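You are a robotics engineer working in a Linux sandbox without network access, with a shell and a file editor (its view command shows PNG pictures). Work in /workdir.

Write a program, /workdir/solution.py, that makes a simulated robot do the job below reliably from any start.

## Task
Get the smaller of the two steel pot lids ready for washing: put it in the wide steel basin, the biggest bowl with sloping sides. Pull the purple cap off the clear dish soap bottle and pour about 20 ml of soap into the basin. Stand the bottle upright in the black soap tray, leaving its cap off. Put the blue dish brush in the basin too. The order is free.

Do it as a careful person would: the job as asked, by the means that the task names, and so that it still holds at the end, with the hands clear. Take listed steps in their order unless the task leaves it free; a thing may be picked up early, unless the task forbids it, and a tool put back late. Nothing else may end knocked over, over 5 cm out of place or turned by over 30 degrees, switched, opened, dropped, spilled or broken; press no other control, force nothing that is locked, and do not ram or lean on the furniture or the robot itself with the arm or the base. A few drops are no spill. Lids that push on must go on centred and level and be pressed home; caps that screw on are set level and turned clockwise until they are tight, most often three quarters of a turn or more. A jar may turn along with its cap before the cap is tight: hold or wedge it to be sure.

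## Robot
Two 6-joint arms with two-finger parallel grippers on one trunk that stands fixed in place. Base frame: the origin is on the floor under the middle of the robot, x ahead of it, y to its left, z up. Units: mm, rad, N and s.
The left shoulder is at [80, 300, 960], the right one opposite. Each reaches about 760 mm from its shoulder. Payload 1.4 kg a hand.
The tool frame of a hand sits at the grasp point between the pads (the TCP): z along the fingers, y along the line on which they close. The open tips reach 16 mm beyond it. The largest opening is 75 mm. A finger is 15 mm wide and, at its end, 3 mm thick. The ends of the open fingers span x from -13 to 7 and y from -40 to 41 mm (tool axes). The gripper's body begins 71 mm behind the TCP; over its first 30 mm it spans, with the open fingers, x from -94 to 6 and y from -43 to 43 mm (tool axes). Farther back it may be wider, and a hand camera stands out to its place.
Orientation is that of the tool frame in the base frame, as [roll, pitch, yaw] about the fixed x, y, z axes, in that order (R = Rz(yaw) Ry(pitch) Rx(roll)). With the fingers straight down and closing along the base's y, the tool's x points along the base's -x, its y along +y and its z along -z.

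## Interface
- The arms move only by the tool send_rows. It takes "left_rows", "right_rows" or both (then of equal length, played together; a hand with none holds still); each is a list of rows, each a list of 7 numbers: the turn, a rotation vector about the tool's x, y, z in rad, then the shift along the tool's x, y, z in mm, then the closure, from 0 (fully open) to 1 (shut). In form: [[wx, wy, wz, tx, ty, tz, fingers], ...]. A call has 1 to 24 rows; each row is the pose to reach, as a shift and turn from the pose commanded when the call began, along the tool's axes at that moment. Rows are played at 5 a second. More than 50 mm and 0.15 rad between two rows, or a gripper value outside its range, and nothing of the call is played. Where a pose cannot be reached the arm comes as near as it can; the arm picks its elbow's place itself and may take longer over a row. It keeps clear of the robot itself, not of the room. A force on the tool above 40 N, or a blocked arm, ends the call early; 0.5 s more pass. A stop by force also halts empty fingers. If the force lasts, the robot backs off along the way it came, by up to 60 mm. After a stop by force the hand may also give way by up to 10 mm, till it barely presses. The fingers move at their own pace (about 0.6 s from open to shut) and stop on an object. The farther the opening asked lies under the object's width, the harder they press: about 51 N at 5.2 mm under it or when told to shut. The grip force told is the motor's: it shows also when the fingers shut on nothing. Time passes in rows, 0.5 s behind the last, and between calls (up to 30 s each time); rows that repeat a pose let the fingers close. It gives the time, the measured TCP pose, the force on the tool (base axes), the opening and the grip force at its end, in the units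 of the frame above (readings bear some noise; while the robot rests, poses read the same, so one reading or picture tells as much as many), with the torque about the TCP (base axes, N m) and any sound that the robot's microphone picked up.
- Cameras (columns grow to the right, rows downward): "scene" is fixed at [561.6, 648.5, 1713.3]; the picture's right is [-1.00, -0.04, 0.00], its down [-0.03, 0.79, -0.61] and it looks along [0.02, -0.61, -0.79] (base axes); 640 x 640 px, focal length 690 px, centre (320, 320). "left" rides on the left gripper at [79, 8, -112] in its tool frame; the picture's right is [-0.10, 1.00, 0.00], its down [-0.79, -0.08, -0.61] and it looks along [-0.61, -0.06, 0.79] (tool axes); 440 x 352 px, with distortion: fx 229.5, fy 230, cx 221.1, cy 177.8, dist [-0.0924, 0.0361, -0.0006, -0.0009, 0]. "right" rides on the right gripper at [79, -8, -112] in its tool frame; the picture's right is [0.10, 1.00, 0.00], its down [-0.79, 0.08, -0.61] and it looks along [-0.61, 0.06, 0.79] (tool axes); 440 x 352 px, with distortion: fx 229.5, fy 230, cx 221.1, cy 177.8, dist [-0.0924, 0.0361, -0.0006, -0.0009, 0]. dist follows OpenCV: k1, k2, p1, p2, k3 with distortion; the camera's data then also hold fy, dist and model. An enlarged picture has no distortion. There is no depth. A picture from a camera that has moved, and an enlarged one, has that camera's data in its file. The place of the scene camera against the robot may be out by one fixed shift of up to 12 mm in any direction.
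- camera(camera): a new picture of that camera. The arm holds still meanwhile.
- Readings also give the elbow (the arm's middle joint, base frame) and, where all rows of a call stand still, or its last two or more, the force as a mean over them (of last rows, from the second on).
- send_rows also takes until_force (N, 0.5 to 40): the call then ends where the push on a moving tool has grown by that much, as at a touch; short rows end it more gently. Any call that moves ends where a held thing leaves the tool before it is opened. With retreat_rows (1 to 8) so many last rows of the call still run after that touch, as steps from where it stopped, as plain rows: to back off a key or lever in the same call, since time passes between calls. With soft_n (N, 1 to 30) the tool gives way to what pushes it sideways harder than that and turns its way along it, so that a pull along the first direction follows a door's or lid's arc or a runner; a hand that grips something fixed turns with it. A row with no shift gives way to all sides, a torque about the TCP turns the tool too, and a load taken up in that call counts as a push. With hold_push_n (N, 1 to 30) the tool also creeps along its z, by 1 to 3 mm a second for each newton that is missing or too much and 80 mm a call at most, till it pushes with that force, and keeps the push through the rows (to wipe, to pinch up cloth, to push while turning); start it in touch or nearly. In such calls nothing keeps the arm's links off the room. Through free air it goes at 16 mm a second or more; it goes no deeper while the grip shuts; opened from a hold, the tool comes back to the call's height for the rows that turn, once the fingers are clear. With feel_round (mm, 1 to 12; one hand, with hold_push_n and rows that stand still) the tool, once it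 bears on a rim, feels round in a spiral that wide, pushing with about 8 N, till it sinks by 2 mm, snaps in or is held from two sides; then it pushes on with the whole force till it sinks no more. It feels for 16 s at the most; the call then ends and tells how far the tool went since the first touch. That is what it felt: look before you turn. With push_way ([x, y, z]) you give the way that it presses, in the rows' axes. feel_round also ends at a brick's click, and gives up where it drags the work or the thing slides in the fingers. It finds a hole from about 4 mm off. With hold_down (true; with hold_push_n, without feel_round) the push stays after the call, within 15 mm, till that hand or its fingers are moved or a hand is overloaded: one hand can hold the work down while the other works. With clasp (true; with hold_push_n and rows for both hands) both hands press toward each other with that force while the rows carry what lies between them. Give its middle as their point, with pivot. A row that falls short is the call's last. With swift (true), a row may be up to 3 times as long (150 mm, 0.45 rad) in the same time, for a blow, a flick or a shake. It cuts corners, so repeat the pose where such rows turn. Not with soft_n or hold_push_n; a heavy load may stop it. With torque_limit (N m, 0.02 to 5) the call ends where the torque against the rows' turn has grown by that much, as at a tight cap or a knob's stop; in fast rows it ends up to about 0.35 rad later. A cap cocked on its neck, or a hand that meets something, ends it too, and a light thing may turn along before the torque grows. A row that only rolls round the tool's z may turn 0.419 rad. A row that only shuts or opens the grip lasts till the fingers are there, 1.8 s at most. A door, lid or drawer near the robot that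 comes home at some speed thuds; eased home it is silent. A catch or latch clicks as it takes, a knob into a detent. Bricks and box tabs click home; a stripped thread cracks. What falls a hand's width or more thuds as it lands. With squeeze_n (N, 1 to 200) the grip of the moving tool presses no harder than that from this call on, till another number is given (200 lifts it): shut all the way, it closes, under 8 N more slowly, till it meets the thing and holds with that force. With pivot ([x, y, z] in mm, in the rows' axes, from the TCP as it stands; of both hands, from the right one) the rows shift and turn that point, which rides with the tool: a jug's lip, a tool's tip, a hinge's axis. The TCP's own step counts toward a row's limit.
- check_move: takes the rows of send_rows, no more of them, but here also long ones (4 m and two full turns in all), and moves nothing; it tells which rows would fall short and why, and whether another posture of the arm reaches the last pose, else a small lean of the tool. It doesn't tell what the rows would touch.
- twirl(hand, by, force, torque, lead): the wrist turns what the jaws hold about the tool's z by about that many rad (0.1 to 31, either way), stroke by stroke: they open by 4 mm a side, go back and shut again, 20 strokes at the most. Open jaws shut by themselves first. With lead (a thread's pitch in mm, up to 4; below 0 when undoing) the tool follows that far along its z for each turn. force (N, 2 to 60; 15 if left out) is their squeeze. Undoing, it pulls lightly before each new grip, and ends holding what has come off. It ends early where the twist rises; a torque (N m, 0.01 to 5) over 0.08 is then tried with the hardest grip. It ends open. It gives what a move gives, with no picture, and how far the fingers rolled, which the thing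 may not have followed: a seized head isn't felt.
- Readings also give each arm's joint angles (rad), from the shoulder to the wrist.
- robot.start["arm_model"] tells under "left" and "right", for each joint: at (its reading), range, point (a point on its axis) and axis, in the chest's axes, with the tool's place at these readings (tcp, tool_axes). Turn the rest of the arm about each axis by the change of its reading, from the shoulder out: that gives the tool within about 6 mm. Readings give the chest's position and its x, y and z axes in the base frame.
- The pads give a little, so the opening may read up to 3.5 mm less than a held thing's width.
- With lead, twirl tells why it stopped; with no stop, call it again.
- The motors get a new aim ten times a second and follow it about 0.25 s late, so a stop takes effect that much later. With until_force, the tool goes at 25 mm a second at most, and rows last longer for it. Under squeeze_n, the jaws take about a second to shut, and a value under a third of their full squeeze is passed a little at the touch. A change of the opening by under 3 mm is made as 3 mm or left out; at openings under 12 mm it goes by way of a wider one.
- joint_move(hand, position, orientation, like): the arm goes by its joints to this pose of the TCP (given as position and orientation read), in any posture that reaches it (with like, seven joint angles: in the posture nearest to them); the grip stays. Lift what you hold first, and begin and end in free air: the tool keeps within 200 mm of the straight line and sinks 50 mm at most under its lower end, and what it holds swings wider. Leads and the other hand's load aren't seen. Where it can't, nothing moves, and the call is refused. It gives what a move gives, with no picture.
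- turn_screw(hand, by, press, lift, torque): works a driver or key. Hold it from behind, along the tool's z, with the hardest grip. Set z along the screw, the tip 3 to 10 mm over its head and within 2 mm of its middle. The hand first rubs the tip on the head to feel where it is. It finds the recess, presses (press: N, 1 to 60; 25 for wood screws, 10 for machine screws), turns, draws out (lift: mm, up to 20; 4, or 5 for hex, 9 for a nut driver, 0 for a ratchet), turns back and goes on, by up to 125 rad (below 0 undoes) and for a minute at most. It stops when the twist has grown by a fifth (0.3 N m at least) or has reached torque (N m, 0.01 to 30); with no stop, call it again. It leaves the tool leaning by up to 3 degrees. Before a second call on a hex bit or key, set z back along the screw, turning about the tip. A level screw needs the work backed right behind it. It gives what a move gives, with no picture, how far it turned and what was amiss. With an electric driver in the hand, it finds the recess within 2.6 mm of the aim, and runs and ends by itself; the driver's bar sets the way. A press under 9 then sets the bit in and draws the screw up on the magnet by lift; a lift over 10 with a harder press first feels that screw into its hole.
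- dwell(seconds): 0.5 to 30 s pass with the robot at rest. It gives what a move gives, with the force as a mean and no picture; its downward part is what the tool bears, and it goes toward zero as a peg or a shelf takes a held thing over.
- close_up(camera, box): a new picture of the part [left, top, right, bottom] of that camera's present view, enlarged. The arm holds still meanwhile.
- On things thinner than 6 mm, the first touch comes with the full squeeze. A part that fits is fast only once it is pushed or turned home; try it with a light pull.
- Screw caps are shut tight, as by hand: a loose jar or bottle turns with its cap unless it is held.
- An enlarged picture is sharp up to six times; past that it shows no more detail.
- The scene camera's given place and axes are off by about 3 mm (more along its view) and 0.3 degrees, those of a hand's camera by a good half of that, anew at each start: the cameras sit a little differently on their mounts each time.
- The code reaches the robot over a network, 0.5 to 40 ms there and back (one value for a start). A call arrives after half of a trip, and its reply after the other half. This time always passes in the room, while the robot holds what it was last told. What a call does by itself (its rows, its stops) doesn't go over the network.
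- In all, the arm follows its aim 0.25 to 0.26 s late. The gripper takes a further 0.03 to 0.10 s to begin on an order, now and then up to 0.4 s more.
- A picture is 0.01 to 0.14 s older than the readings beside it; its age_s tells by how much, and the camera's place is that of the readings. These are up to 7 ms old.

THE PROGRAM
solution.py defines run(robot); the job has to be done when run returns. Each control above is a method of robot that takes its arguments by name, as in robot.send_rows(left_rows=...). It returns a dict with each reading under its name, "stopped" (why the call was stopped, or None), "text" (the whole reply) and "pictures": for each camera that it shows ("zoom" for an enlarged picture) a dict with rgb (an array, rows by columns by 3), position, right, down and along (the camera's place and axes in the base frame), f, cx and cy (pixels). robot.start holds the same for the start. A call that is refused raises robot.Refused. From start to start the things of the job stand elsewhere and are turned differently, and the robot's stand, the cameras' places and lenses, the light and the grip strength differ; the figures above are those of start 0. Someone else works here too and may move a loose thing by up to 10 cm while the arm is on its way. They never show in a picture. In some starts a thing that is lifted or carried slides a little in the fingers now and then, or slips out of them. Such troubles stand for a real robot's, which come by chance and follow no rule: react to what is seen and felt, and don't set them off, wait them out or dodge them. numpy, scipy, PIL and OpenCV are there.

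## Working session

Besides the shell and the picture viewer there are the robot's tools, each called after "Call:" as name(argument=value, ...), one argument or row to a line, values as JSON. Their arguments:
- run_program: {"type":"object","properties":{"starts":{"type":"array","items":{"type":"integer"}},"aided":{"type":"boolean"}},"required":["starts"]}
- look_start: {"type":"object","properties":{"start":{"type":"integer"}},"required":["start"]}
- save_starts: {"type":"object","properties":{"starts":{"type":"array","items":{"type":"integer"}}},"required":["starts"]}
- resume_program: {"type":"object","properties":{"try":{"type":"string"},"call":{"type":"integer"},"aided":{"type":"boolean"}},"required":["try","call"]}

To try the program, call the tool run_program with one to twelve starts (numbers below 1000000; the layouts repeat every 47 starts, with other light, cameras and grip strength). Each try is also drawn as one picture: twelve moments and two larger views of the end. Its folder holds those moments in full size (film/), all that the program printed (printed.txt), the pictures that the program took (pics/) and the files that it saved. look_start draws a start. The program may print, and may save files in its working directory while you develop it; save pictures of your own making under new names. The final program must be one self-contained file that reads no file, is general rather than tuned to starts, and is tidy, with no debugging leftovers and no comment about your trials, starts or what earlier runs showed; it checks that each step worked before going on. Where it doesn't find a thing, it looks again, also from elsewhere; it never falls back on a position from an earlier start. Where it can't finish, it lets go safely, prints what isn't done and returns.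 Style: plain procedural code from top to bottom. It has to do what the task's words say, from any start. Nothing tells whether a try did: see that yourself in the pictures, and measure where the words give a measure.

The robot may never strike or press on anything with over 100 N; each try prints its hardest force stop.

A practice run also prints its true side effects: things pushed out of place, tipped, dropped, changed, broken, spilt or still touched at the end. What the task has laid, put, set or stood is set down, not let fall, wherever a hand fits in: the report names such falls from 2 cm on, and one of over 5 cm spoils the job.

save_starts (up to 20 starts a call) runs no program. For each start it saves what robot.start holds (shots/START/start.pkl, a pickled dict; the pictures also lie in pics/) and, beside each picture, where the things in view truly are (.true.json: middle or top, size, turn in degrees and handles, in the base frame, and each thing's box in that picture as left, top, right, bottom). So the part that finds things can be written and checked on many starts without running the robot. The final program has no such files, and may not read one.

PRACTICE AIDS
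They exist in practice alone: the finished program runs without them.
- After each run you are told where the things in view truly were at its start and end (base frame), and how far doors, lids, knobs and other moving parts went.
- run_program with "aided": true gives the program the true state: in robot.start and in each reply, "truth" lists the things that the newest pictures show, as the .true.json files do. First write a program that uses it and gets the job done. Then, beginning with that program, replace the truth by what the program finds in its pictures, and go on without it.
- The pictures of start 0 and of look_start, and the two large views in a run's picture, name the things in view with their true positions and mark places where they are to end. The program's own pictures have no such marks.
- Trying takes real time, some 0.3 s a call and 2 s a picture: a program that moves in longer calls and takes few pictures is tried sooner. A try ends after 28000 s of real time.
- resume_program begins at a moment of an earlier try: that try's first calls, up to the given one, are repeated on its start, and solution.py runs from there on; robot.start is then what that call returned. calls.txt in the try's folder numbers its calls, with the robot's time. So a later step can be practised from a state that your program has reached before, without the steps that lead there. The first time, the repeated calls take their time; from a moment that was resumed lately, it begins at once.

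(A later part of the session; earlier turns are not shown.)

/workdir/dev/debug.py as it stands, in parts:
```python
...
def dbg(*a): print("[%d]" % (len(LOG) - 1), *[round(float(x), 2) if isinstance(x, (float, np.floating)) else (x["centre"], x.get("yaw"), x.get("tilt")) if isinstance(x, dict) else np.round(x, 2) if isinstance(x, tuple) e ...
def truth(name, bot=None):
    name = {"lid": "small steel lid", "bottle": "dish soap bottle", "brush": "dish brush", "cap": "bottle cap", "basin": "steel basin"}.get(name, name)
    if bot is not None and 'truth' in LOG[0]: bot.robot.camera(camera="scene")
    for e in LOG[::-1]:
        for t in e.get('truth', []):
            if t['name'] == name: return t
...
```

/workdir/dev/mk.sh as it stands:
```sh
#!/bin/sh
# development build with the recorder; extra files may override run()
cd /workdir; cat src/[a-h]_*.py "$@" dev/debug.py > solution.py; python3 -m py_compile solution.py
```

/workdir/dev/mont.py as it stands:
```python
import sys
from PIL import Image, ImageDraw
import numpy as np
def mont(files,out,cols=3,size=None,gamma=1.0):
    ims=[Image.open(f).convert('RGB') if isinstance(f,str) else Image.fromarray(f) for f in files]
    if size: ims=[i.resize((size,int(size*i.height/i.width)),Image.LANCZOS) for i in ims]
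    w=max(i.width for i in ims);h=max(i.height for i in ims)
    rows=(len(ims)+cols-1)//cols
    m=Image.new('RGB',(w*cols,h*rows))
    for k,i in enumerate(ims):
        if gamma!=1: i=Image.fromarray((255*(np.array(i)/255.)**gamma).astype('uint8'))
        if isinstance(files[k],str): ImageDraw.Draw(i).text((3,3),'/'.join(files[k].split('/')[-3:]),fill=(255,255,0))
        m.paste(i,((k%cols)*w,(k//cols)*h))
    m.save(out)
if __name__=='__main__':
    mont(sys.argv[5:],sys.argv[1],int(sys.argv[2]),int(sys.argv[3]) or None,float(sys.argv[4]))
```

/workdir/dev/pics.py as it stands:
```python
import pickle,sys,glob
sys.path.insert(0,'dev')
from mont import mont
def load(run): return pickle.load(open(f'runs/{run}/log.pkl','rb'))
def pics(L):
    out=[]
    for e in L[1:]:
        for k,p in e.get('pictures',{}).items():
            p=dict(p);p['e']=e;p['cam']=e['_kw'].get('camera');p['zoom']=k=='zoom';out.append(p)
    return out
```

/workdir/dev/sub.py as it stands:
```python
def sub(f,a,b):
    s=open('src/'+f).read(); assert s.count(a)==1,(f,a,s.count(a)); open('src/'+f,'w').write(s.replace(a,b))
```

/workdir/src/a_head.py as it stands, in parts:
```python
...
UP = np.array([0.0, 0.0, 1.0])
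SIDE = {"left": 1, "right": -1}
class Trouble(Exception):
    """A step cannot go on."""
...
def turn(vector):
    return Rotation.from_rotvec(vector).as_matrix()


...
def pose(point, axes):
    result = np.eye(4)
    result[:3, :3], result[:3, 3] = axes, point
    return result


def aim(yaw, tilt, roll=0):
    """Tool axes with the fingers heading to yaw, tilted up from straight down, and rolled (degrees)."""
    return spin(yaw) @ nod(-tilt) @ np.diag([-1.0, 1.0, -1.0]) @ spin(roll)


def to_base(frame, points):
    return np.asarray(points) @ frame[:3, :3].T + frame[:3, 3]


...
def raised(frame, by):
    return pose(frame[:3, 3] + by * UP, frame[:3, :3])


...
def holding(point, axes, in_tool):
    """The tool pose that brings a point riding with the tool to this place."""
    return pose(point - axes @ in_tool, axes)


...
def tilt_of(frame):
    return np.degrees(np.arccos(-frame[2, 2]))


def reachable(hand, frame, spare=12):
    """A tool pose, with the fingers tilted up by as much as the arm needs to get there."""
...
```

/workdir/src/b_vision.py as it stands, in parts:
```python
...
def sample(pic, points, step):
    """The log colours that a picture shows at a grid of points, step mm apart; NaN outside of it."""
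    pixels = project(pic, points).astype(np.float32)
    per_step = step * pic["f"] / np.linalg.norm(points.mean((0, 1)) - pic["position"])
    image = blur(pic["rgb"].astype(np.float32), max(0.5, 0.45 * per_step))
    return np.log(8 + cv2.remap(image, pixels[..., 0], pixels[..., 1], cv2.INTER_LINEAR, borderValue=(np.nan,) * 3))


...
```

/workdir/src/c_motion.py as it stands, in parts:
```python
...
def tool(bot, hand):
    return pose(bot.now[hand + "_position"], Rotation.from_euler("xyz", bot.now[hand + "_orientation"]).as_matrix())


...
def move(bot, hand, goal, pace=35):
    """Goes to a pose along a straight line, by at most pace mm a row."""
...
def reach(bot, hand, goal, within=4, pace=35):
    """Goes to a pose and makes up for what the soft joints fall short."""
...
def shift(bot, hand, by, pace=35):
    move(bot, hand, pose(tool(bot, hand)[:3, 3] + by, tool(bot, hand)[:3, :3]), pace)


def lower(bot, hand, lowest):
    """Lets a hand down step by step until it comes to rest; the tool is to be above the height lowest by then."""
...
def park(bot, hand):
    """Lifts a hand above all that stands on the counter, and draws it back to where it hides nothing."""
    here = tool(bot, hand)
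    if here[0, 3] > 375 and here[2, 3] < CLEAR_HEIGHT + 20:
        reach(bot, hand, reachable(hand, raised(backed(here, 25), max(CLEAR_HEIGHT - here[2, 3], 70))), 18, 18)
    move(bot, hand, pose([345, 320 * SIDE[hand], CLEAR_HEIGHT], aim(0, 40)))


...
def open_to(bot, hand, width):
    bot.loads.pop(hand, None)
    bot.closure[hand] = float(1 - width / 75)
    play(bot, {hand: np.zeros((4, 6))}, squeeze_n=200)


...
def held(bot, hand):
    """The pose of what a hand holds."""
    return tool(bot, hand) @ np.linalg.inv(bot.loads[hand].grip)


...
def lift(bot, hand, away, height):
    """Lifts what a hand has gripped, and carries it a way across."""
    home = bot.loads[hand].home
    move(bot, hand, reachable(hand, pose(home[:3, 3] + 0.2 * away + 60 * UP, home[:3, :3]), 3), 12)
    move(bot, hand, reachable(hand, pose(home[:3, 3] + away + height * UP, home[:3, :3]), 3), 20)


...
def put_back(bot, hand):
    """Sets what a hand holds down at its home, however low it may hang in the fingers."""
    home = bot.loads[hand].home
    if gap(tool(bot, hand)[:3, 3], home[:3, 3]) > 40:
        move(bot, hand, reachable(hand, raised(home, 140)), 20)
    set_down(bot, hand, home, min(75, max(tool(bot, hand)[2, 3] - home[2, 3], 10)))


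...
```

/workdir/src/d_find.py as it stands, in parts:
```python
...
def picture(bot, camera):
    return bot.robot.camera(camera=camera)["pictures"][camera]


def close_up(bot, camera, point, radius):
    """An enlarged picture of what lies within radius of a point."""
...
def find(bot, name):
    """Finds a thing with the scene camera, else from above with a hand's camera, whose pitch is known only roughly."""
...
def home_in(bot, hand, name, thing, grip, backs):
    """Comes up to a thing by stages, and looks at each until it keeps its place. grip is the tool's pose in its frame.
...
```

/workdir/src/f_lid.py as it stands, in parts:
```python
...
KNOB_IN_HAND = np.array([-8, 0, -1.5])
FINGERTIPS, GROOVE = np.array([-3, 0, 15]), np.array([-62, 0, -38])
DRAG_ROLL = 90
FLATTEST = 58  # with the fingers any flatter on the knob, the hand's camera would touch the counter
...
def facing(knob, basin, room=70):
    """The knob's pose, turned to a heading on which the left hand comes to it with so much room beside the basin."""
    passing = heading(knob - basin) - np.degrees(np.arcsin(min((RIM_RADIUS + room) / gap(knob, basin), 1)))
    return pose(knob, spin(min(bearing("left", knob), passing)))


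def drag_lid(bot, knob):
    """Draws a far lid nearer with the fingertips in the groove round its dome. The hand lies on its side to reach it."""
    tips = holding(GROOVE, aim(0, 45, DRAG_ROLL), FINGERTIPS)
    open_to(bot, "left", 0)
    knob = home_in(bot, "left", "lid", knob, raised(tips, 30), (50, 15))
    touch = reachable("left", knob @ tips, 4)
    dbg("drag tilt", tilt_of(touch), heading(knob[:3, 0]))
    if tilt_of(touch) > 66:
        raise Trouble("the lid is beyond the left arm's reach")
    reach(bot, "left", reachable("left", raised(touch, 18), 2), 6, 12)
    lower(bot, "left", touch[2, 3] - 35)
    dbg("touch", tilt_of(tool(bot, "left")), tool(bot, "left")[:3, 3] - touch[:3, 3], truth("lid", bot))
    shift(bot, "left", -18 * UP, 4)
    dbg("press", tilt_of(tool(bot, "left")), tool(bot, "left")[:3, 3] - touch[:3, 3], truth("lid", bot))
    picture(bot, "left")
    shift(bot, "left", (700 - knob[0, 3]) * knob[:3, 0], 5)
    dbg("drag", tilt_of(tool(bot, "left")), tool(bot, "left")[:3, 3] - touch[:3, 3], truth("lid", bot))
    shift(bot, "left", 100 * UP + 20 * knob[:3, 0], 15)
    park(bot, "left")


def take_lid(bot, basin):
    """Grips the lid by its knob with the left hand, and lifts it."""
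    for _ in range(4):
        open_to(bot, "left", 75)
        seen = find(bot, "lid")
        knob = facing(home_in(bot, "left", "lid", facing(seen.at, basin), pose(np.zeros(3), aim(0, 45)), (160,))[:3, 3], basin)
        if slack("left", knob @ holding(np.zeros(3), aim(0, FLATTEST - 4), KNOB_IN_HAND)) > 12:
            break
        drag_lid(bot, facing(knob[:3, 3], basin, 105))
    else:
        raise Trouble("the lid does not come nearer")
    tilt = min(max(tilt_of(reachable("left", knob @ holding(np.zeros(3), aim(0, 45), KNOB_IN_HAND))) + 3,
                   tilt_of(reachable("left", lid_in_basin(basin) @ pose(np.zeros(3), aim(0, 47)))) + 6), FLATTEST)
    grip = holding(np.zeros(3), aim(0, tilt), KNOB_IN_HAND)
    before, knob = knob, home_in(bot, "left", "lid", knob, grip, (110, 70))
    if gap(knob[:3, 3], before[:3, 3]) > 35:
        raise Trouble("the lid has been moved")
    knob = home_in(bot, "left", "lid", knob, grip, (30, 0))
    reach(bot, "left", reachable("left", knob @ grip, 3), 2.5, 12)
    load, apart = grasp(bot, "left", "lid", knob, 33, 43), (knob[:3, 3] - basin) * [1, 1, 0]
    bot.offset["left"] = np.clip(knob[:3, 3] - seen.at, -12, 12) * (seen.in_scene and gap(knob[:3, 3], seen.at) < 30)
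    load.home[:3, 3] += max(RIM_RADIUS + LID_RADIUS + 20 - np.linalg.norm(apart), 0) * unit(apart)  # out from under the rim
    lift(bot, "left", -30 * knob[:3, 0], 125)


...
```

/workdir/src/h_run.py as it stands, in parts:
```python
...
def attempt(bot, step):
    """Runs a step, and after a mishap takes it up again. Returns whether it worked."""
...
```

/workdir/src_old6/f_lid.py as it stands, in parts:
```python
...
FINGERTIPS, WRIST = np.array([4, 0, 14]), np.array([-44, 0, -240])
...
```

```bash
cd /workdir && cat runs/051*/dbg.txt runs/051*/printed.txt | cut -c1-150
```

```text
[3] find basin [688. 104. 951.] 0 0.79
[5] find lid [821.3 435.8 908. ] 0 0.84
[7] sight lid [846.7 447.6 907.3] [25.4 11.8 -0.7] [0. 0. 0.] 0.66
[11] sight lid [836.5 437.2 912.3] [-10.2 -10.4   4.9] [ 3. -0.  0.] 0.68
[14] sight lid [836.5 438.4 911.3] [-0.   1.2 -1. ] [ 3. -0.  0.] 0.68
[17] sight lid [835.1 442.  911.3] [-1.4  3.6  0. ] [ 3. -0.  0.] 0.66
[17] drag tilt 53.08 10.62
[21] lower 44.36 [0.  9.1 0.8 0.1]
[22] touch 55.68 [6.7 1.7 9.4] ([832.0, 440.0, 887.0], -77.0, 0)
[24] press 57.68 [10.   2.6  7.5] ([836.0, 441.0, 887.0], -76.0, 0)
[28] drag 54.66 [-130.1  -23.1   -5.7] ([832.0, 440.0, 887.0], -77.0, 0)
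[33] find lid [827.2 437.8 908. ] 0 0.83
[35] sight lid [853.6 449.  905.3] [26.4 11.1 -2.7] [0. 0. 0.] 0.67
[38] sight lid [842.9 438.7 911.6] [-10.7 -10.2   6.2] [ 3. -0. -0.] 0.66
[41] sight lid [843.7 441.7 911.9] [0.8 3.  0.4] [0. 0. 0.] 0.71
[45] short left 9.97
[46] sight lid [842.1 443.  912.2] [-1.6  1.3  0.2] [ 3. -0. -0.] 0.66
[46] drag tilt 55.08 10.63
[51] lower 43.74 [ 0.  11.6  3.  -0.2]
[52] touch 58.48 [4.6 3.7 8.7] ([836.0, 441.0, 887.0], -77.0, 0)
[54] press 60.72 [8.8 2.4 7.4] ([841.0, 442.0, 887.0], -77.0, 0)
[58] drag 57.36 [-137.8  -24.9   -7.1] ([837.0, 442.0, 887.0], -77.0, 0)
[63] find lid [832.2 439.1 908. ] 0 0.84
[65] sight lid [859.4 450.3 905.9] [27.2 11.3 -2.1] [0. 0. 0.] 0.66
[69] sight lid [847.2 440.6 912. ] [-12.2  -9.8   6.1] [ 3.  0. -0.] 0.67
[71] sight lid [847.  441.1 912.1] [-0.2  0.5  0.1] [ 3.  0. -0.] 0.68
[74] sight lid [846.7 444.7 911.3] [-0.4  3.7 -0.8] [ 3.  0. -0.] 0.66
[74] drag tilt 57.08 10.65
[79] lower 43.29 [0.  7.3 3.  0.7 0.1]
[80] touch 60.43 [6.7 2.2 8.3] ([844.0, 444.0, 887.0], -77.0, 0)
[82] press 62.66 [9.9 2.8 6.8] ([848.0, 445.0, 887.0], -77.0, 0)
[86] drag 59.69 [-141.3  -25.9   -7.1] ([843.0, 444.0, 887.0], -77.0, 0)
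[91] find lid [838.1 441.4 908. ] 0 0.84
[93] sight lid [864.8 453.5 906.9] [26.7 12.1 -1.1] [0. 0. 0.] 0.64
[97] sight lid [853.9 443.  912.3] [-11.  -10.4   5.4] [ 3.  0. -0.] 0.67
[99] sight lid [853.9 443.8 912.5] [0.1 0.8 0.2] [ 3.  0. -0.] 0.67
[102] sight lid [852.6 447.7 912.3] [-1.3  3.9 -0.2] [ 3.  0. -0.] 0.66
[102] drag tilt 60.08 10.8
[106] lower 41.62 [ 0.   6.2 -0.2  1.5]
[107] touch 61.74 [3.  2.3 6.6] ([847.0, 445.0, 887.0], -77.0, 0)
[109] press 64.37 [7.3 2.8 6.2] ([852.0, 446.0, 887.0], -77.0, 0)
[113] drag 61.29 [-148.7  -26.9   -7.5] ([846.0, 445.0, 887.0], -77.0, 0)
FAILED ['lid_to_basin', 'take_lid'] Trouble('the lid does not come nearer') raise Trouble("the lid does not come nearer")
```

```bash
cd /workdir && python3 - <<'E'
import sys;sys.path.insert(0,'dev')
from pics import *
import numpy as np
L=load('051_start110');P=[p for p in pics(L) if p['cam']=='left' and not p['zoom']]
print(len(P))
mont([np.rot90(p['rgb'],1).copy() for p in P[1:3]],'view/a.png',2,620,0.7)
for e in L[17:30]:
    if e['_call']=='send_rows': print(e['_n'],e['left_wrist_force'],e['left_torque'],e['left_joint angles'])
E
```

```text
4
18 [-10.6, -2.4, 1.8] [-0.05, -0.08, 0.05] [-0.099, 1.319, 0.0, 0.412, 0.487, 1.684, -1.559]
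19 [11.7, 0.6, -0.7] [-0.03, 0.13, -0.04] [-0.099, 1.319, 0.0, 0.457, 0.435, 1.686, -1.559]
20 [12.0, 0.6, 0.7] [-0.08, 0.08, -0.02] [-0.099, 1.311, 0.0, 0.487, 0.396, 1.686, -1.56]
21 [13.2, 1.1, 1.9] [-0.09, 0.06, -0.03] [-0.099, 1.309, 0.0, 0.51, 0.356, 1.688, -1.56]
23 [5.4, -0.1, 4.3] [-0.05, 0.05, 0.02] [-0.101, 1.295, 0.0, 0.569, 0.274, 1.689, -1.564]
26 [6.7, 1.2, -0.1] [-0.03, 0.09, -0.02] [-0.087, 0.768, 0.0, 1.623, -0.209, 1.696, -1.559]
27 [4.9, 0.7, -1.9] [0.0, 0.08, -0.04] [-0.075, 0.688, 0.0, 1.756, -0.248, 1.709, -1.548]
29 [1.8, 0.4, -2.9] [0.07, -0.11, -0.01] [-0.077, 0.593, 0.0, 1.494, 0.119, 1.709, -1.548]
```

View /workdir/view/a.png

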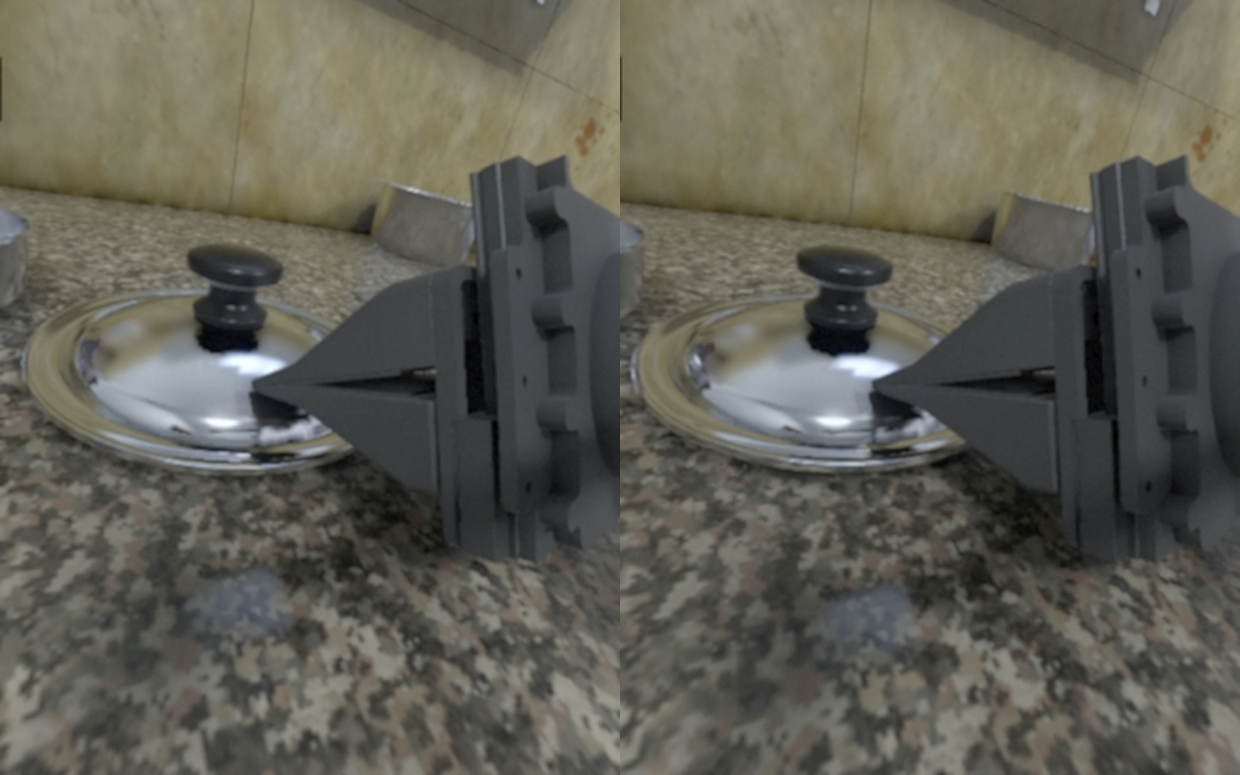

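```bash
cd /workdir && cat > dev/x.py <<'E'


def trial(bot, roll, radius, tipx, press, bow):
    basin = find(bot, "basin").at
    seen = find(bot, "lid")
    knob = facing(home_in(bot, "left", "lid", facing(seen.at, basin), pose(np.zeros(3), aim(0, 45)), (160,))[:3, 3], basin, 105)
    tips = holding(np.array([-radius, 0, -38]), aim(0, 45, roll), np.array([tipx, 0, 14.5]))
    open_to(bot, "left", 0)
    knob = home_in(bot, "left", "lid", knob, raised(tips, 30), (50, 15))
    touch = reachable("left", knob @ tips, 2)
    def note(w): 
        t = truth("lid", bot); dbg("T", w, tilt_of(tool(bot, "left")), tool(bot, "left")[:3, 3] - touch[:3, 3], t["centre"][0], t.get("tilt"))
    dbg("T =====", roll, radius, tilt_of(touch))
    reach(bot, "left", reachable("left", raised(touch, 18), 2), 6, 12)
    lower(bot, "left", touch[2, 3] - 35); note("touch")
    shift(bot, "left", -press * UP, 4); note("press")
    if bow:
        W = np.array([-44, 0, -240]); here = tool(bot, "left")
        move(bot, "left", holding(to_base(here, W), turn(np.radians(bow) * knob[:3, 1]) @ here[:3, :3], W), 5); note("bow")
    for k in range(5):
        shift(bot, "left", -8 * knob[:3, 0], 4); note("step")
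    shift(bot, "left", 100 * UP + 20 * knob[:3, 0], 15)
    park(bot, "left")


def run(robot):
    bot = SimpleNamespace(robot=robot, now=robot.start, closure={hand: 0.0 for hand in SIDE}, loads={}, taken={},
                          offset={hand: np.zeros(3) for hand in SIDE})
    bot.first = {hand: tool(bot, hand) for hand in SIDE}
    attempt(bot, let_go)
    bot.mishaps = 0
    trial(bot, *ARGS)
ARGS = 0, 79, 4, 18, 8
E
dev/mk.sh dev/x.py
```

```text
(no output)
```

Call:
resume_program(
  try="049_start110",
  call=148,
  aided=true,
)

```text
start 110: the program ran to its end; ended at 277 s after 42 calls; force stops 0; side effects: none; picture: runs/052_start110/film.png
truly, at the start (base frame, mm): small steel lid middle [741.0, 401.0, 887.0], turned -77.0 degrees; steel basin middle [690.0, 110.0, 905.0], turned -180.0 degrees; dish soap bottle middle [633.0, -58.0, 942.0], turned 7.0 degrees; black soap tray top [670.0, -270.0, 863.0], turned 180.0 degrees; dish brush middle [670.0, -130.0, 880.0], turned -180.0 degrees; soap tray middle [675.0, -269.0, 877.0], turned 180.0 degrees; scouring pad middle [696.0, -279.0, 870.0]; bottle cap middle [633.0, -58.0, 1015.0], turned 7.0 degrees
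truly, at the end (base frame, mm): small steel lid middle [827.0, 439.0, 887.0], turned -77.0 degrees; steel basin middle [690.0, 110.0, 905.0], turned 180.0 degrees; dish soap bottle middle [625.0, -295.0, 945.0], turned 31.0 degrees; black soap tray top [670.0, -270.0, 863.0], turned -180.0 degrees; dish brush middle [670.0, -130.0, 880.0], turned -180.0 degrees; bottle cap middle [628.0, 497.0, 872.0], turned -180.0 degrees; soap tray middle [675.0, -270.0, 877.0], turned -180.0 degrees; scouring pad middle [696.0, -279.0, 870.0]
truly, parts that move: kitchen scale tare button slides from 0 (shut) to 2 (open) mm: -0 at the start, -0 to -0 on the way, -0 at the end; kettle switch turns from 0 (shut) to 14 (open) degrees: 0 at the start, 0 to 0 on the way, 0 at the end; right low cupboard door turns from 0 (shut) to 108 (open) degrees: 0 at the start, 0 to 0 on the way, 0 at the end
```

```bash
cd /workdir && grep -h " T " runs/052*/dbg.txt; sed -i 's/^ARGS.*/ARGS = 90, 72, -3, 18, 8/' dev/x.py; dev/mk.sh dev/x.py
```

```text
[16] T ===== 0 79 55.0
[21] T touch 57.3 [5.5 1.3 0.8] 826.0 0
[23] T press 59.01 [ 8.3  2.2 -0.1] 827.0 0
[25] T bow 56.09 [-2.   0.  -0.5] 826.0 0
[27] T step 55.41 [-10.3  -1.5  -6.8] 827.0 0
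[29] T step 56.44 [-13.9  -2.6  -6.7] 827.0 0
[31] T step 56.32 [-21.4  -3.5  -6.7] 827.0 0
[33] T step 56.09 [-30.1  -5.4  -6.7] 827.0 0
[35] T step 55.92 [-37.8  -6.6  -6.7] 827.0 0
```

Call:
resume_program(
  try="049_start110",
  call=148,
  aided=true,
)

```text
start 110: the program ran to its end; ended at 280 s after 42 calls; force stops 0; side effects: none; picture: runs/053_start110/film.png
truly, at the start (base frame, mm): small steel lid middle [741.0, 401.0, 887.0], turned -77.0 degrees; steel basin middle [690.0, 110.0, 905.0], turned -180.0 degrees; dish soap bottle middle [633.0, -58.0, 942.0], turned 7.0 degrees; black soap tray top [670.0, -270.0, 863.0], turned 180.0 degrees; dish brush middle [670.0, -130.0, 880.0], turned -180.0 degrees; soap tray middle [675.0, -269.0, 877.0], turned 180.0 degrees; scouring pad middle [696.0, -279.0, 870.0]; bottle cap middle [633.0, -58.0, 1015.0], turned 7.0 degrees
truly, at the end (base frame, mm): small steel lid middle [835.0, 442.0, 887.0], turned -77.0 degrees; steel basin middle [690.0, 110.0, 905.0], turned 180.0 degrees; dish soap bottle middle [625.0, -295.0, 945.0], turned 31.0 degrees; black soap tray top [670.0, -270.0, 863.0], turned -180.0 degrees; dish brush middle [670.0, -130.0, 880.0], turned -180.0 degrees; bottle cap middle [628.0, 497.0, 872.0], turned -180.0 degrees; soap tray middle [675.0, -270.0, 877.0], turned -180.0 degrees; scouring pad middle [696.0, -279.0, 870.0]
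truly, parts that move: kitchen scale tare button slides from 0 (shut) to 2 (open) mm: -0 at the start, -0 to -0 on the way, -0 at the end; kettle switch turns from 0 (shut) to 14 (open) degrees: 0 at the start, 0 to 0 on the way, 0 at the end; right low cupboard door turns from 0 (shut) to 108 (open) degrees: 0 at the start, 0 to 0 on the way, 0 at the end
```

```bash
cd /workdir && grep -h " T " runs/053*/dbg.txt; sed -i 's/^ARGS.*/ARGS = 50, 72, 6, 18, 8/' dev/x.py; dev/mk.sh dev/x.py
```

```text
[16] T ===== 90 72 49.08
[21] T touch 52.04 [5.5 1.6 4.6] 832.0 0
[23] T press 54.45 [9.9 3.3 3.9] 837.0 0
[25] T bow 51.09 [0.1 2.2 0.2] 837.0 0
[27] T step 51.15 [-5.3  1.2  0.9] 837.0 0
[29] T step 49.67 [-16.   -0.2  -5.5] 835.0 0
[31] T step 50.52 [-21.   -0.8  -5.3] 835.0 0
[33] T step 50.46 [-28.   -2.9  -5.2] 835.0 0
[35] T step 50.29 [-37.   -4.2  -5.2] 835.0 0
```

Call:
resume_program(
  try="049_start110",
  call=148,
  aided=true,
)

```text
start 110: the program ran to its end; ended at 275 s after 39 calls; force stops 0; side effects: none; picture: runs/054_start110/film.png
truly, at the start (base frame, mm): small steel lid middle [741.0, 401.0, 887.0], turned -77.0 degrees; steel basin middle [690.0, 110.0, 905.0], turned -180.0 degrees; dish soap bottle middle [633.0, -58.0, 942.0], turned 7.0 degrees; black soap tray top [670.0, -270.0, 863.0], turned 180.0 degrees; dish brush middle [670.0, -130.0, 880.0], turned -180.0 degrees; soap tray middle [675.0, -269.0, 877.0], turned 180.0 degrees; scouring pad middle [696.0, -279.0, 870.0]; bottle cap middle [633.0, -58.0, 1015.0], turned 7.0 degrees
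truly, at the end (base frame, mm): small steel lid middle [815.0, 434.0, 887.0], turned -79.0 degrees; steel basin middle [690.0, 110.0, 905.0], turned 180.0 degrees; dish soap bottle middle [625.0, -295.0, 945.0], turned 31.0 degrees; black soap tray top [670.0, -270.0, 863.0], turned -180.0 degrees; dish brush middle [670.0, -130.0, 880.0], turned -180.0 degrees; bottle cap middle [628.0, 497.0, 872.0], turned -180.0 degrees; soap tray middle [675.0, -270.0, 877.0], turned -180.0 degrees; scouring pad middle [696.0, -279.0, 870.0]
truly, parts that move: kitchen scale tare button slides from 0 (shut) to 2 (open) mm: -0 at the start, -0 to -0 on the way, -0 at the end; kettle switch turns from 0 (shut) to 14 (open) degrees: 0 at the start, 0 to 0 on the way, 0 at the end; right low cupboard door turns from 0 (shut) to 108 (open) degrees: 0 at the start, 0 to 0 on the way, 0 at the end
```

```bash
cd /workdir && grep -h " T " runs/054*/dbg.txt
```

```text
[13] T ===== 50 72 60.0
[18] T touch 63.74 [ 7.3 -2.8  9.8] 832.0 0
[20] T press 66.1 [11.4 -1.8  9. ] 837.0 0
[22] T bow 63.36 [ 3.9 -3.6  4.5] 837.0 0
[24] T step 62.5 [-4.6 -4.7  0.6] 836.0 0
[26] T step 62.57 [-11.1  -5.7  -1.1] 834.0 0
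[28] T step 62.33 [-19.4  -7.5  -0.9] 827.0 0
[30] T step 62.19 [-26.9  -8.8  -0.8] 820.0 0
[32] T step 61.98 [-34.9 -10.8  -0.1] 816.0 0
```

```bash
cd /workdir && python3 - <<'E'
import sys;sys.path.insert(0,'dev')
from sub import sub
sub('f_lid.py','FINGERTIPS, GROOVE = np.array([-3, 0, 15]), np.array([-62, 0, -38])\nDRAG_ROLL = 90','FINGERTIP, GROOVE, WRIST = np.array([6, 0, 14.5]), np.array([-70, 0, -38]), np.array([-44, 0, -240])')
sub('f_lid.py','''    """Draws a far lid nearer with the fingertips in the groove round its dome. The hand lies on its side to reach it."""
    tips = holding(GROOVE, aim(0, 45, DRAG_ROLL), FINGERTIPS)''','''    """Draws a far lid nearer with a fingertip in the groove round its dome. The roll keeps the camera off the counter."""
    tips = holding(GROOVE, aim(0, 45, 52), FINGERTIP)''')
sub('f_lid.py','''    picture(bot, "left")
''','''    here = tool(bot, "left")  # bowing the wrist keeps the fingertip down
    move(bot, "left", holding(to_base(here, WRIST), turn(np.radians(8) * knob[:3, 1]) @ here[:3, :3], WRIST), 5)
''')
sub('f_lid.py','''    lift(bot, "left", -30 * knob[:3, 0], 125)
''','''    before = knob_shade(bot)
    lift(bot, "left", -30 * knob[:3, 0], 125)
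    dbg("shade", before, knob_shade(bot))
''')
sub('f_lid.py','''def take_lid(''','''def knob_shade(bot):
    """How light it is between the left hand's pads, where the knob's dark head should be."""
    knob = held(bot, "left")
    y, z = np.meshgrid(np.arange(-8, 9), np.arange(-4, 1))
    return sample(close_up(bot, "left", knob[:3, 3], 45), to_base(knob, np.dstack([0 * y, y, z])), 1).mean()


def take_lid(''')
import json,glob
for s in range(47):
    t=json.load(open(glob.glob(f'shots/{s}/pics/*scene.true.json')[0]))
    t=t if isinstance(t,list) else t.get('things',t)
    d={x['name']:x.get('centre') for x in t}
    l=d.get('small steel lid');b=d.get('steel basin')
    if l and l[0]>735: print(s,l[:2],b[:2])
E
cat > dev/x.py <<'E'


def run(robot):
    bot = SimpleNamespace(robot=robot, now=robot.start, closure={hand: 0.0 for hand in SIDE}, loads={}, taken={},
                          offset={hand: np.zeros(3) for hand in SIDE})
    bot.first = {hand: tool(bot, hand) for hand in SIDE}
    attempt(bot, let_go)
    attempt(bot, lid_to_basin)
E
dev/mk.sh dev/x.py
```

```text
3 [772.0, 392.0] [740.0, 110.0]
12 [793.0, 391.0] [690.0, 160.0]
13 [810.0, 334.0] [740.0, 60.0]
15 [760.0, 315.0] [690.0, 60.0]
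16 [741.0, 401.0] [690.0, 110.0]
17 [745.0, 323.0] [690.0, 60.0]
20 [777.0, 367.0] [690.0, 110.0]
23 [773.0, 299.0] [690.0, 60.0]
25 [785.0, 341.0] [690.0, 110.0]
37 [785.0, 397.0] [740.0, 110.0]
43 [780.0, 374.0] [690.0, 110.0]
```

Call:
run_program(
  starts=[110,153,154,156,114,117,119,131],
  aided=true,
)

```text
start 110: the program ran to its end; ended at 90 s after 73 calls; force stops 0; side effects: none; picture: runs/055_start110/film.png
truly, at the start (base frame, mm): small steel lid middle [741.0, 401.0, 887.0], turned -77.0 degrees; steel basin middle [690.0, 110.0, 905.0], turned -180.0 degrees; dish soap bottle middle [633.0, -58.0, 942.0], turned 7.0 degrees; black soap tray top [670.0, -270.0, 863.0], turned 180.0 degrees; dish brush middle [670.0, -130.0, 880.0], turned -180.0 degrees; soap tray middle [675.0, -269.0, 877.0], turned 180.0 degrees; scouring pad middle [696.0, -279.0, 870.0]; bottle cap middle [633.0, -58.0, 1015.0], turned 7.0 degrees
truly, at the end (base frame, mm): small steel lid middle [687.0, 112.0, 895.0], turned -108.0 degrees; steel basin middle [690.0, 110.0, 905.0], turned 180.0 degrees; dish soap bottle middle [633.0, -58.0, 942.0], turned 7.0 degrees; black soap tray top [670.0, -270.0, 863.0], turned 180.0 degrees; dish brush middle [670.0, -130.0, 880.0], turned -180.0 degrees; soap tray middle [675.0, -269.0, 877.0], turned 180.0 degrees; scouring pad middle [696.0, -279.0, 870.0]; bottle cap middle [633.0, -58.0, 1015.0], turned 7.0 degrees
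truly, parts that move: kettle switch turns from 0 (shut) to 14 (open) degrees: 0 at the start, 0 to 0 on the way, 0 at the end; right low cupboard door turns from 0 (shut) to 108 (open) degrees: 0 at the start, 0 to 0 on the way, 0 at the end; top drawer slides from 0 (shut) to 515 (open) mm: -0 at the start, -0 to -0 on the way, -0 at the end; second drawer slides from 0 (shut) to 515 (open) mm: 0 at the start, 0 to 0 on the way, 0 at the end

start 153: the program ran to its end; ended at 95 s after 75 calls; force stops 0; side effects: none; picture: runs/055_start153/film.png
truly, at the start (base frame, mm): small steel lid middle [793.0, 391.0, 887.0], turned 6.0 degrees; steel basin middle [690.0, 160.0, 905.0], turned -180.0 degrees; dish soap bottle middle [657.0, -16.0, 942.0], turned 175.0 degrees; black soap tray top [670.0, -220.0, 863.0], turned 180.0 degrees; dish brush middle [670.0, -80.0, 880.0], turned -180.0 degrees; soap tray middle [675.0, -219.0, 877.0], turned 180.0 degrees; scouring pad middle [696.0, -229.0, 870.0]; bottle cap middle [657.0, -16.0, 1015.0], turned 175.0 degrees
truly, at the end (base frame, mm): small steel lid middle [687.0, 162.0, 895.0], turned -14.0 degrees; steel basin middle [690.0, 160.0, 905.0], turned 180.0 degrees; dish soap bottle middle [657.0, -16.0, 942.0], turned 175.0 degrees; black soap tray top [670.0, -220.0, 863.0], turned 180.0 degrees; dish brush middle [670.0, -80.0, 880.0], turned -180.0 degrees; soap tray middle [675.0, -219.0, 877.0], turned 180.0 degrees; scouring pad middle [696.0, -229.0, 870.0]; bottle cap middle [657.0, -16.0, 1015.0], turned 175.0 degrees
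truly, parts that move: kitchen scale tare button slides from 0 (shut) to 2 (open) mm: -0 at the start, -0 to -0 on the way, -0 at the end; right low cupboard door turns from 0 (shut) to 108 (open) degrees: 0 at the start, 0 to 0 on the way, 0 at the end; top drawer slides from 0 (shut) to 515 (open) mm: -0 at the start, -0 to -0 on the way, -0 at the end; second drawer slides from 0 (shut) to 515 (open) mm: 0 at the start, 0 to 0 on the way, 0 at the end

start 154: the program ran to its end; ended at 99 s after 81 calls; force stops 0; side effects: none; picture: runs/055_start154/film.png
truly, at the start (base frame, mm): small steel lid middle [810.0, 334.0, 887.0], turned -105.0 degrees; steel basin middle [740.0, 60.0, 905.0], turned -180.0 degrees; dish soap bottle middle [700.0, -120.0, 942.0], turned 180.0 degrees; black soap tray top [720.0, -320.0, 863.0], turned 180.0 degrees; dish brush middle [720.0, -180.0, 880.0], turned -180.0 degrees; soap tray middle [725.0, -319.0, 877.0], turned 180.0 degrees; scouring pad middle [746.0, -329.0, 870.0]; bottle cap middle [700.0, -120.0, 1015.0], turned 180.0 degrees; kitchen scale tare button middle [664.0, 625.0, 879.0], slid to -0.0 (shut 0.0, open 2.0)
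truly, at the end (base frame, mm): small steel lid middle [740.0, 59.0, 895.0], turned -129.0 degrees; steel basin middle [742.0, 60.0, 905.0], turned 180.0 degrees; dish soap bottle middle [700.0, -120.0, 942.0], turned 180.0 degrees; black soap tray top [720.0, -320.0, 863.0], turned 180.0 degrees; dish brush middle [720.0, -180.0, 880.0], turned -180.0 degrees; bottle cap middle [700.0, -120.0, 1015.0], turned 180.0 degrees; soap tray middle [725.0, -319.0, 877.0], turned 180.0 degrees; scouring pad middle [746.0, -329.0, 870.0]
truly, parts that move: kitchen scale tare button slides from 0 (shut) to 2 (open) mm: -0 at the start, -0 to -0 on the way, -0 at the end; right low cupboard door turns from 0 (shut) to 108 (open) degrees: 0 at the start, 0 to 0 on the way, 0 at the end; top drawer slides from 0 (shut) to 515 (open) mm: -0 at the start, -0 to -0 on the way, -0 at the end

start 156: the program ran to its end; ended at 91 s after 76 calls; force stops 0; side effects: none; picture: runs/055_start156/film.png
truly, at the start (base frame, mm): small steel lid middle [760.0, 315.0, 887.0], turned -63.0 degrees; steel basin middle [690.0, 60.0, 905.0], turned -180.0 degrees; dish soap bottle middle [648.0, -110.0, 942.0], turned 19.0 degrees; black soap tray top [670.0, -320.0, 863.0], turned 180.0 degrees; dish brush middle [670.0, -180.0, 880.0], turned -180.0 degrees; soap tray middle [675.0, -319.0, 877.0], turned 180.0 degrees; scouring pad middle [696.0, -329.0, 870.0]; bottle cap middle [648.0, -110.0, 1015.0], turned 19.0 degrees
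truly, at the end (base frame, mm): small steel lid middle [687.0, 61.0, 895.0], turned -87.0 degrees; steel basin middle [690.0, 60.0, 905.0], turned 180.0 degrees; dish soap bottle middle [648.0, -110.0, 942.0], turned 19.0 degrees; black soap tray top [670.0, -320.0, 863.0], turned 180.0 degrees; dish brush middle [670.0, -180.0, 880.0], turned -180.0 degrees; soap tray middle [675.0, -319.0, 877.0], turned 180.0 degrees; bottle cap middle [648.0, -110.0, 1015.0], turned 19.0 degrees; scouring pad middle [696.0, -329.0, 870.0]
truly, parts that move: right low cupboard door turns from 0 (shut) to 108 (open) degrees: 0 at the start, 0 to 0 on the way, 0 at the end; top drawer slides from 0 (shut) to 515 (open) mm: -0 at the start, -0 to -0 on the way, -0 at the end; second drawer slides from 0 (shut) to 515 (open) mm: 0 at the start, 0 to 0 on the way, 0 at the end

start 114: the program ran to its end; ended at 108 s after 87 calls; force stops 0; side effects: none; picture: runs/055_start114/film.png
truly, at the start (base frame, mm): small steel lid middle [777.0, 367.0, 887.0], turned 137.0 degrees; steel basin middle [690.0, 110.0, 905.0], turned -180.0 degrees; dish soap bottle middle [641.0, -64.0, 942.0], turned 12.0 degrees; black soap tray top [670.0, -270.0, 863.0], turned 180.0 degrees; dish brush middle [670.0, -130.0, 880.0], turned -180.0 degrees; soap tray middle [675.0, -269.0, 877.0], turned 180.0 degrees; scouring pad middle [696.0, -279.0, 870.0]; bottle cap middle [641.0, -64.0, 1015.0], turned 12.0 degrees; kitchen scale tare button middle [614.0, 675.0, 879.0], slid to -0.0 (shut 0.0, open 2.0)
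truly, at the end (base frame, mm): small steel lid middle [688.0, 105.0, 895.0], turned 112.0 degrees; steel basin middle [690.0, 108.0, 905.0], turned -179.0 degrees; dish soap bottle middle [641.0, -64.0, 942.0], turned 12.0 degrees; black soap tray top [670.0, -270.0, 863.0], turned 180.0 degrees; dish brush middle [670.0, -130.0, 880.0], turned -180.0 degrees; soap tray middle [675.0, -269.0, 877.0], turned 180.0 degrees; scouring pad middle [696.0, -279.0, 870.0]; bottle cap middle [641.0, -64.0, 1015.0], turned 12.0 degrees
truly, parts that move: kitchen scale tare button slides from 0 (shut) to 2 (open) mm: -0 at the start, -0 to -0 on the way, -0 at the end; kettle switch turns from 0 (shut) to 14 (open) degrees: 0 at the start, 0 to 0 on the way, 0 at the end; right low cupboard door turns from 0 (shut) to 108 (open) degrees: 0 at the start, 0 to 0 on the way, 0 at the end; top drawer slides from 0 (shut) to 515 (open) mm: -0 at the start, -0 to -0 on the way, -0 at the end; second drawer slides from 0 (shut) to 515 (open) mm: 0 at the start, 0 to 0 on the way, 0 at the end

start 117: the program ran to its end; ended at 95 s after 78 calls; force stops 0; side effects: none; picture: runs/055_start117/film.png
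truly, at the start (base frame, mm): small steel lid middle [773.0, 299.0, 887.0], turned -168.0 degrees; steel basin middle [690.0, 60.0, 905.0], turned -180.0 degrees; dish soap bottle middle [650.0, -120.0, 942.0], turned 180.0 degrees; black soap tray top [670.0, -320.0, 863.0], turned 180.0 degrees; dish brush middle [670.0, -180.0, 880.0], turned -180.0 degrees; soap tray middle [675.0, -319.0, 877.0], turned 180.0 degrees; scouring pad middle [696.0, -329.0, 870.0]; bottle cap middle [650.0, -120.0, 1015.0], turned 180.0 degrees; kitchen scale tare button middle [614.0, 625.0, 879.0], slid to -0.0 (shut 0.0, open 2.0)
truly, at the end (base frame, mm): small steel lid middle [688.0, 59.0, 895.0], turned 171.0 degrees; steel basin middle [691.0, 59.0, 905.0], turned 180.0 degrees; dish soap bottle middle [650.0, -120.0, 942.0], turned 180.0 degrees; black soap tray top [670.0, -320.0, 863.0], turned 180.0 degrees; dish brush middle [670.0, -180.0, 880.0], turned -180.0 degrees; soap tray middle [675.0, -319.0, 877.0], turned 180.0 degrees; bottle cap middle [650.0, -120.0, 1015.0], turned 180.0 degrees; scouring pad middle [696.0, -329.0, 870.0]; kitchen scale tare button middle [614.0, 625.0, 879.0], slid to -0.0 (shut 0.0, open 2.0)
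truly, parts that move: kitchen scale tare button slides from 0 (shut) to 2 (open) mm: -0 at the start, -0 to -0 on the way, -0 at the end; kettle switch turns from 0 (shut) to 14 (open) degrees: 0 at the start, 0 to 0 on the way, 0 at the end; right low cupboard door turns from 0 (shut) to 108 (open) degrees: 0 at the start, 0 to 0 on the way, 0 at the end; top drawer slides from 0 (shut) to 515 (open) mm: -0 at the start, -0 to -0 on the way, -0 at the end; second drawer slides from 0 (shut) to 515 (open) mm: 0 at the start, 0 to 0 on the way, 0 at the end

start 119: the program ran to its end; ended at 97 s after 77 calls; force stops 0; side effects: none; picture: runs/055_start119/film.png
truly, at the start (base frame, mm): small steel lid middle [785.0, 341.0, 887.0], turned 4.0 degrees; steel basin middle [690.0, 110.0, 905.0], turned -180.0 degrees; dish soap bottle middle [628.0, -64.0, 942.0], turned -167.0 degrees; black soap tray top [670.0, -270.0, 863.0], turned 180.0 degrees; dish brush middle [670.0, -130.0, 880.0], turned -180.0 degrees; soap tray middle [675.0, -269.0, 877.0], turned 180.0 degrees; scouring pad middle [696.0, -279.0, 870.0]; bottle cap middle [628.0, -64.0, 1015.0], turned -167.0 degrees
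truly, at the end (base frame, mm): small steel lid middle [686.0, 111.0, 895.0], turned -16.0 degrees; steel basin middle [690.0, 110.0, 905.0], turned -180.0 degrees; dish soap bottle middle [628.0, -64.0, 942.0], turned -167.0 degrees; black soap tray top [670.0, -270.0, 863.0], turned 180.0 degrees; dish brush middle [670.0, -130.0, 880.0], turned -180.0 degrees; soap tray middle [675.0, -269.0, 877.0], turned 180.0 degrees; bottle cap middle [628.0, -64.0, 1015.0], turned -167.0 degrees; scouring pad middle [696.0, -279.0, 870.0]
truly, parts that move: right low cupboard door turns from 0 (shut) to 108 (open) degrees: 0 at the start, 0 to 0 on the way, 0 at the end; top drawer slides from 0 (shut) to 515 (open) mm: -0 at the start, -0 to -0 on the way, -0 at the end; second drawer slides from 0 (shut) to 515 (open) mm: 0 at the start, 0 to 0 on the way, 0 at the end

start 131: the program ran to its end; ended at 89 s after 70 calls; force stops 0; side effects: none; picture: runs/055_start131/film.png
truly, at the start (base frame, mm): small steel lid middle [785.0, 397.0, 887.0], turned -107.0 degrees; steel basin middle [740.0, 110.0, 905.0], turned -180.0 degrees; dish soap bottle middle [700.0, -70.0, 942.0], turned 180.0 degrees; black soap tray top [720.0, -270.0, 863.0], turned 180.0 degrees; dish brush middle [720.0, -130.0, 880.0], turned -180.0 degrees; soap tray middle [725.0, -269.0, 877.0], turned 180.0 degrees; scouring pad middle [746.0, -279.0, 870.0]; bottle cap middle [700.0, -70.0, 1015.0], turned 180.0 degrees
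truly, at the end (base frame, mm): small steel lid middle [751.0, 106.0, 895.0], turned -130.0 degrees; steel basin middle [752.0, 105.0, 905.0], turned 178.0 degrees; dish soap bottle middle [700.0, -70.0, 942.0], turned 180.0 degrees; black soap tray top [720.0, -270.0, 863.0], turned 180.0 degrees; dish brush middle [720.0, -130.0, 880.0], turned -180.0 degrees; soap tray middle [725.0, -269.0, 877.0], turned 180.0 degrees; scouring pad middle [746.0, -279.0, 870.0]; bottle cap middle [700.0, -70.0, 1015.0], turned 180.0 degrees
truly, parts that move: kettle switch turns from 0 (shut) to 14 (open) degrees: 0 at the start, 0 to 0 on the way, 0 at the end; right low cupboard door turns from 0 (shut) to 108 (open) degrees: 0 at the start, 0 to 0 on the way, 0 at the end; top drawer slides from 0 (shut) to 515 (open) mm: -0 at the start, -0 to -0 on the way, -0 at the end; second drawer slides from 0 (shut) to 515 (open) mm: 0 at the start, 0 to 0 on the way, 0 at the end
```

```bash
cd /workdir; for d in runs/055*; do echo $d; grep -h "drag\|touch\|shade\|TROUBLE\|grasp" $d/dbg.txt | cut -c1-110; done
```

```text
runs/055_start110
[18] drag tilt 45.08 8.75
[25] touch 49.08 [11.8 -0.3 10.9] ([749.0, 404.0, 887.0], -77.0, 0)
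[30] drag 48.17 [-42.3  -5.1   1.9] ([712.0, 399.0, 887.0], -81.0, 0)
[52] grasp lid 39.4
[56] shade 2.69 2.53
runs/055_start114
[25] drag tilt 45.08 5.27
[32] touch 47.77 [10.   1.4  1.8] ([777.0, 367.0, 887.0], 137.0, 0)
[37] drag 47.06 [-56.7  -1.7  -0.8] ([710.0, 366.0, 887.0], 136.0, 0)
[65] grasp lid 39.5
[69] shade 2.54 2.59
runs/055_start117
[25] drag tilt 45.08 -0.1
[32] touch 48.17 [7.3 1.9 5.1] ([777.0, 299.0, 887.0], -168.0, 0)
[37] drag 47.75 [-64.6   4.9   3.3] ([706.0, 304.0, 887.0], -169.0, 0)
[57] grasp lid 38.9
[61] shade 2.28 2.35
runs/055_start119
[24] drag tilt 45.31 -7.1
[32] touch 47.87 [ 9.2 -0.1  0.7] ([786.0, 341.0, 887.0], 4.0, 0)
[37] drag 47.17 [-71.8  12.6  -0.7] ([706.0, 354.0, 887.0], 4.0, 0)
[56] grasp lid 39.8
[60] shade 2.45 2.45
runs/055_start131
[18] drag tilt 45.0 7.84
[23] touch 47.48 [ 8.1  2.  10.2] ([791.0, 398.0, 887.0], -107.0, 0)
[28] drag 44.51 [-92.2 -12.7   2.3] ([703.0, 385.0, 887.0], -106.0, 0)
[47] grasp lid 39.3
[51] shade 2.32 2.31
runs/055_start153
[23] drag tilt 45.0 -1.67
[32] touch 47.45 [ 3.3 -0.5  0.5] ([797.0, 391.0, 887.0], 6.0, 0)
[37] drag 44.61 [-104.4    0.6   -5. ] ([696.0, 390.0, 887.0], 5.0, 0)
[55] grasp lid 39.3
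[59] shade 2.76 2.71
runs/055_start154
[23] drag tilt 47.08 2.41
[30] touch 49.31 [5.9 1.4 3.4] ([812.0, 334.0, 887.0], -105.0, 0)
[35] drag 47.44 [-108.3    0.4    1.6] ([701.0, 336.0, 887.0], -107.0, 0)
[58] grasp lid 39.1
[62] shade 2.44 2.5
runs/055_start156
[22] drag tilt 45.08 0.75
[29] touch 48.13 [10.6 -1.8  4.1] ([764.0, 315.0, 887.0], -63.0, 0)
[34] drag 47.91 [-44.   -0.9   2.2] ([712.0, 319.0, 887.0], -64.0, 0)
[53] grasp lid 39.4
[57] shade 2.41 2.42
```

```bash
cd /workdir && python3 - <<'E'
import sys;sys.path.insert(0,'dev')
from sub import sub
sub('f_lid.py','''    before = knob_shade(bot)
    lift(bot, "left", -30 * knob[:3, 0], 125)
    dbg("shade", before, knob_shade(bot))
''','''    shade = knob_shade(bot)
    lift(bot, "left", -30 * knob[:3, 0], 125)
    if knob_shade(bot) > shade + 0.7:
        put_back(bot, "left")
        raise Trouble("the lid has slid down to the fingertips")
''')
E
dev/mk.sh dev/x.py; grep -n "find lid" runs/049_start102/dbg.txt; grep -h "find brush\|survey brush" runs/049_start110/dbg.txt; for d in runs/04[589]*; do grep -h "find brush" $d/dbg.txt | tail -1 | awk '{printf "%s ", $NF}'; done
```

```text
2:[7] find lid [699.9 454.  908. ] 0 0.78
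48:[133] find lid [699.9 454.  908. ] 0 0.78
[491] find brush [ 570.7 -142.7  885. ] 2.0 0.93
[543] find brush [531.4 111.5 885. ] -10.0 0.71
[545] find brush [531.5 111.6 885. ] -10.0 0.71
[554] find brush [531.4 111.5 885. ] -10.0 0.71
[563] find brush [531.5 111.5 885. ] -10.0 0.71
[572] find brush [531.5 111.6 885. ] -10.0 0.71
[581] find brush [531.4 111.6 885. ] -10.0 0.71
0.91 0.94 0.8 0.93 0.64 0.78 0.87 0.67 0.87 0.63 0.68 0.86 0.68 0.84 0.92 0.94 0.9 0.77 0.9 0.86 0.93 0.91 0.78 0.82 0.82 0.94 0.71 0.67 
```

Call:
resume_program(
  try="049_start110",
  call=148,
  aided=true,
)

```text
start 110: the program ran to its end; ended at 325 s after 71 calls; force stops 0; side effects: none; picture: runs/056_start110/film.png
truly, at the start (base frame, mm): small steel lid middle [741.0, 401.0, 887.0], turned -77.0 degrees; steel basin middle [690.0, 110.0, 905.0], turned -180.0 degrees; dish soap bottle middle [633.0, -58.0, 942.0], turned 7.0 degrees; black soap tray top [670.0, -270.0, 863.0], turned 180.0 degrees; dish brush middle [670.0, -130.0, 880.0], turned -180.0 degrees; soap tray middle [675.0, -269.0, 877.0], turned 180.0 degrees; scouring pad middle [696.0, -279.0, 870.0]; bottle cap middle [633.0, -58.0, 1015.0], turned 7.0 degrees
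truly, at the end (base frame, mm): small steel lid middle [686.0, 112.0, 895.0], turned -107.0 degrees; steel basin middle [690.0, 110.0, 905.0], turned 180.0 degrees; dish soap bottle middle [625.0, -295.0, 945.0], turned 31.0 degrees; black soap tray top [670.0, -270.0, 863.0], turned -180.0 degrees; dish brush middle [670.0, -130.0, 880.0], turned -180.0 degrees; soap tray middle [675.0, -270.0, 877.0], turned -180.0 degrees; bottle cap middle [628.0, 497.0, 872.0], turned -180.0 degrees; scouring pad middle [696.0, -279.0, 870.0]
truly, parts that move: kitchen scale tare button slides from 0 (shut) to 2 (open) mm: -0 at the start, -0 to -0 on the way, -0 at the end; kettle switch turns from 0 (shut) to 14 (open) degrees: 0 at the start, 0 to 0 on the way, 0 at the end; right low cupboard door turns from 0 (shut) to 108 (open) degrees: 0 at the start, 0 to 0 on the way, 0 at the end; top drawer slides from 0 (shut) to 515 (open) mm: -0 at the start, -0 to -0 on the way, -0 at the end; second drawer slides from 0 (shut) to 515 (open) mm: 0 at the start, 0 to 0 on the way, 0 at the end
```

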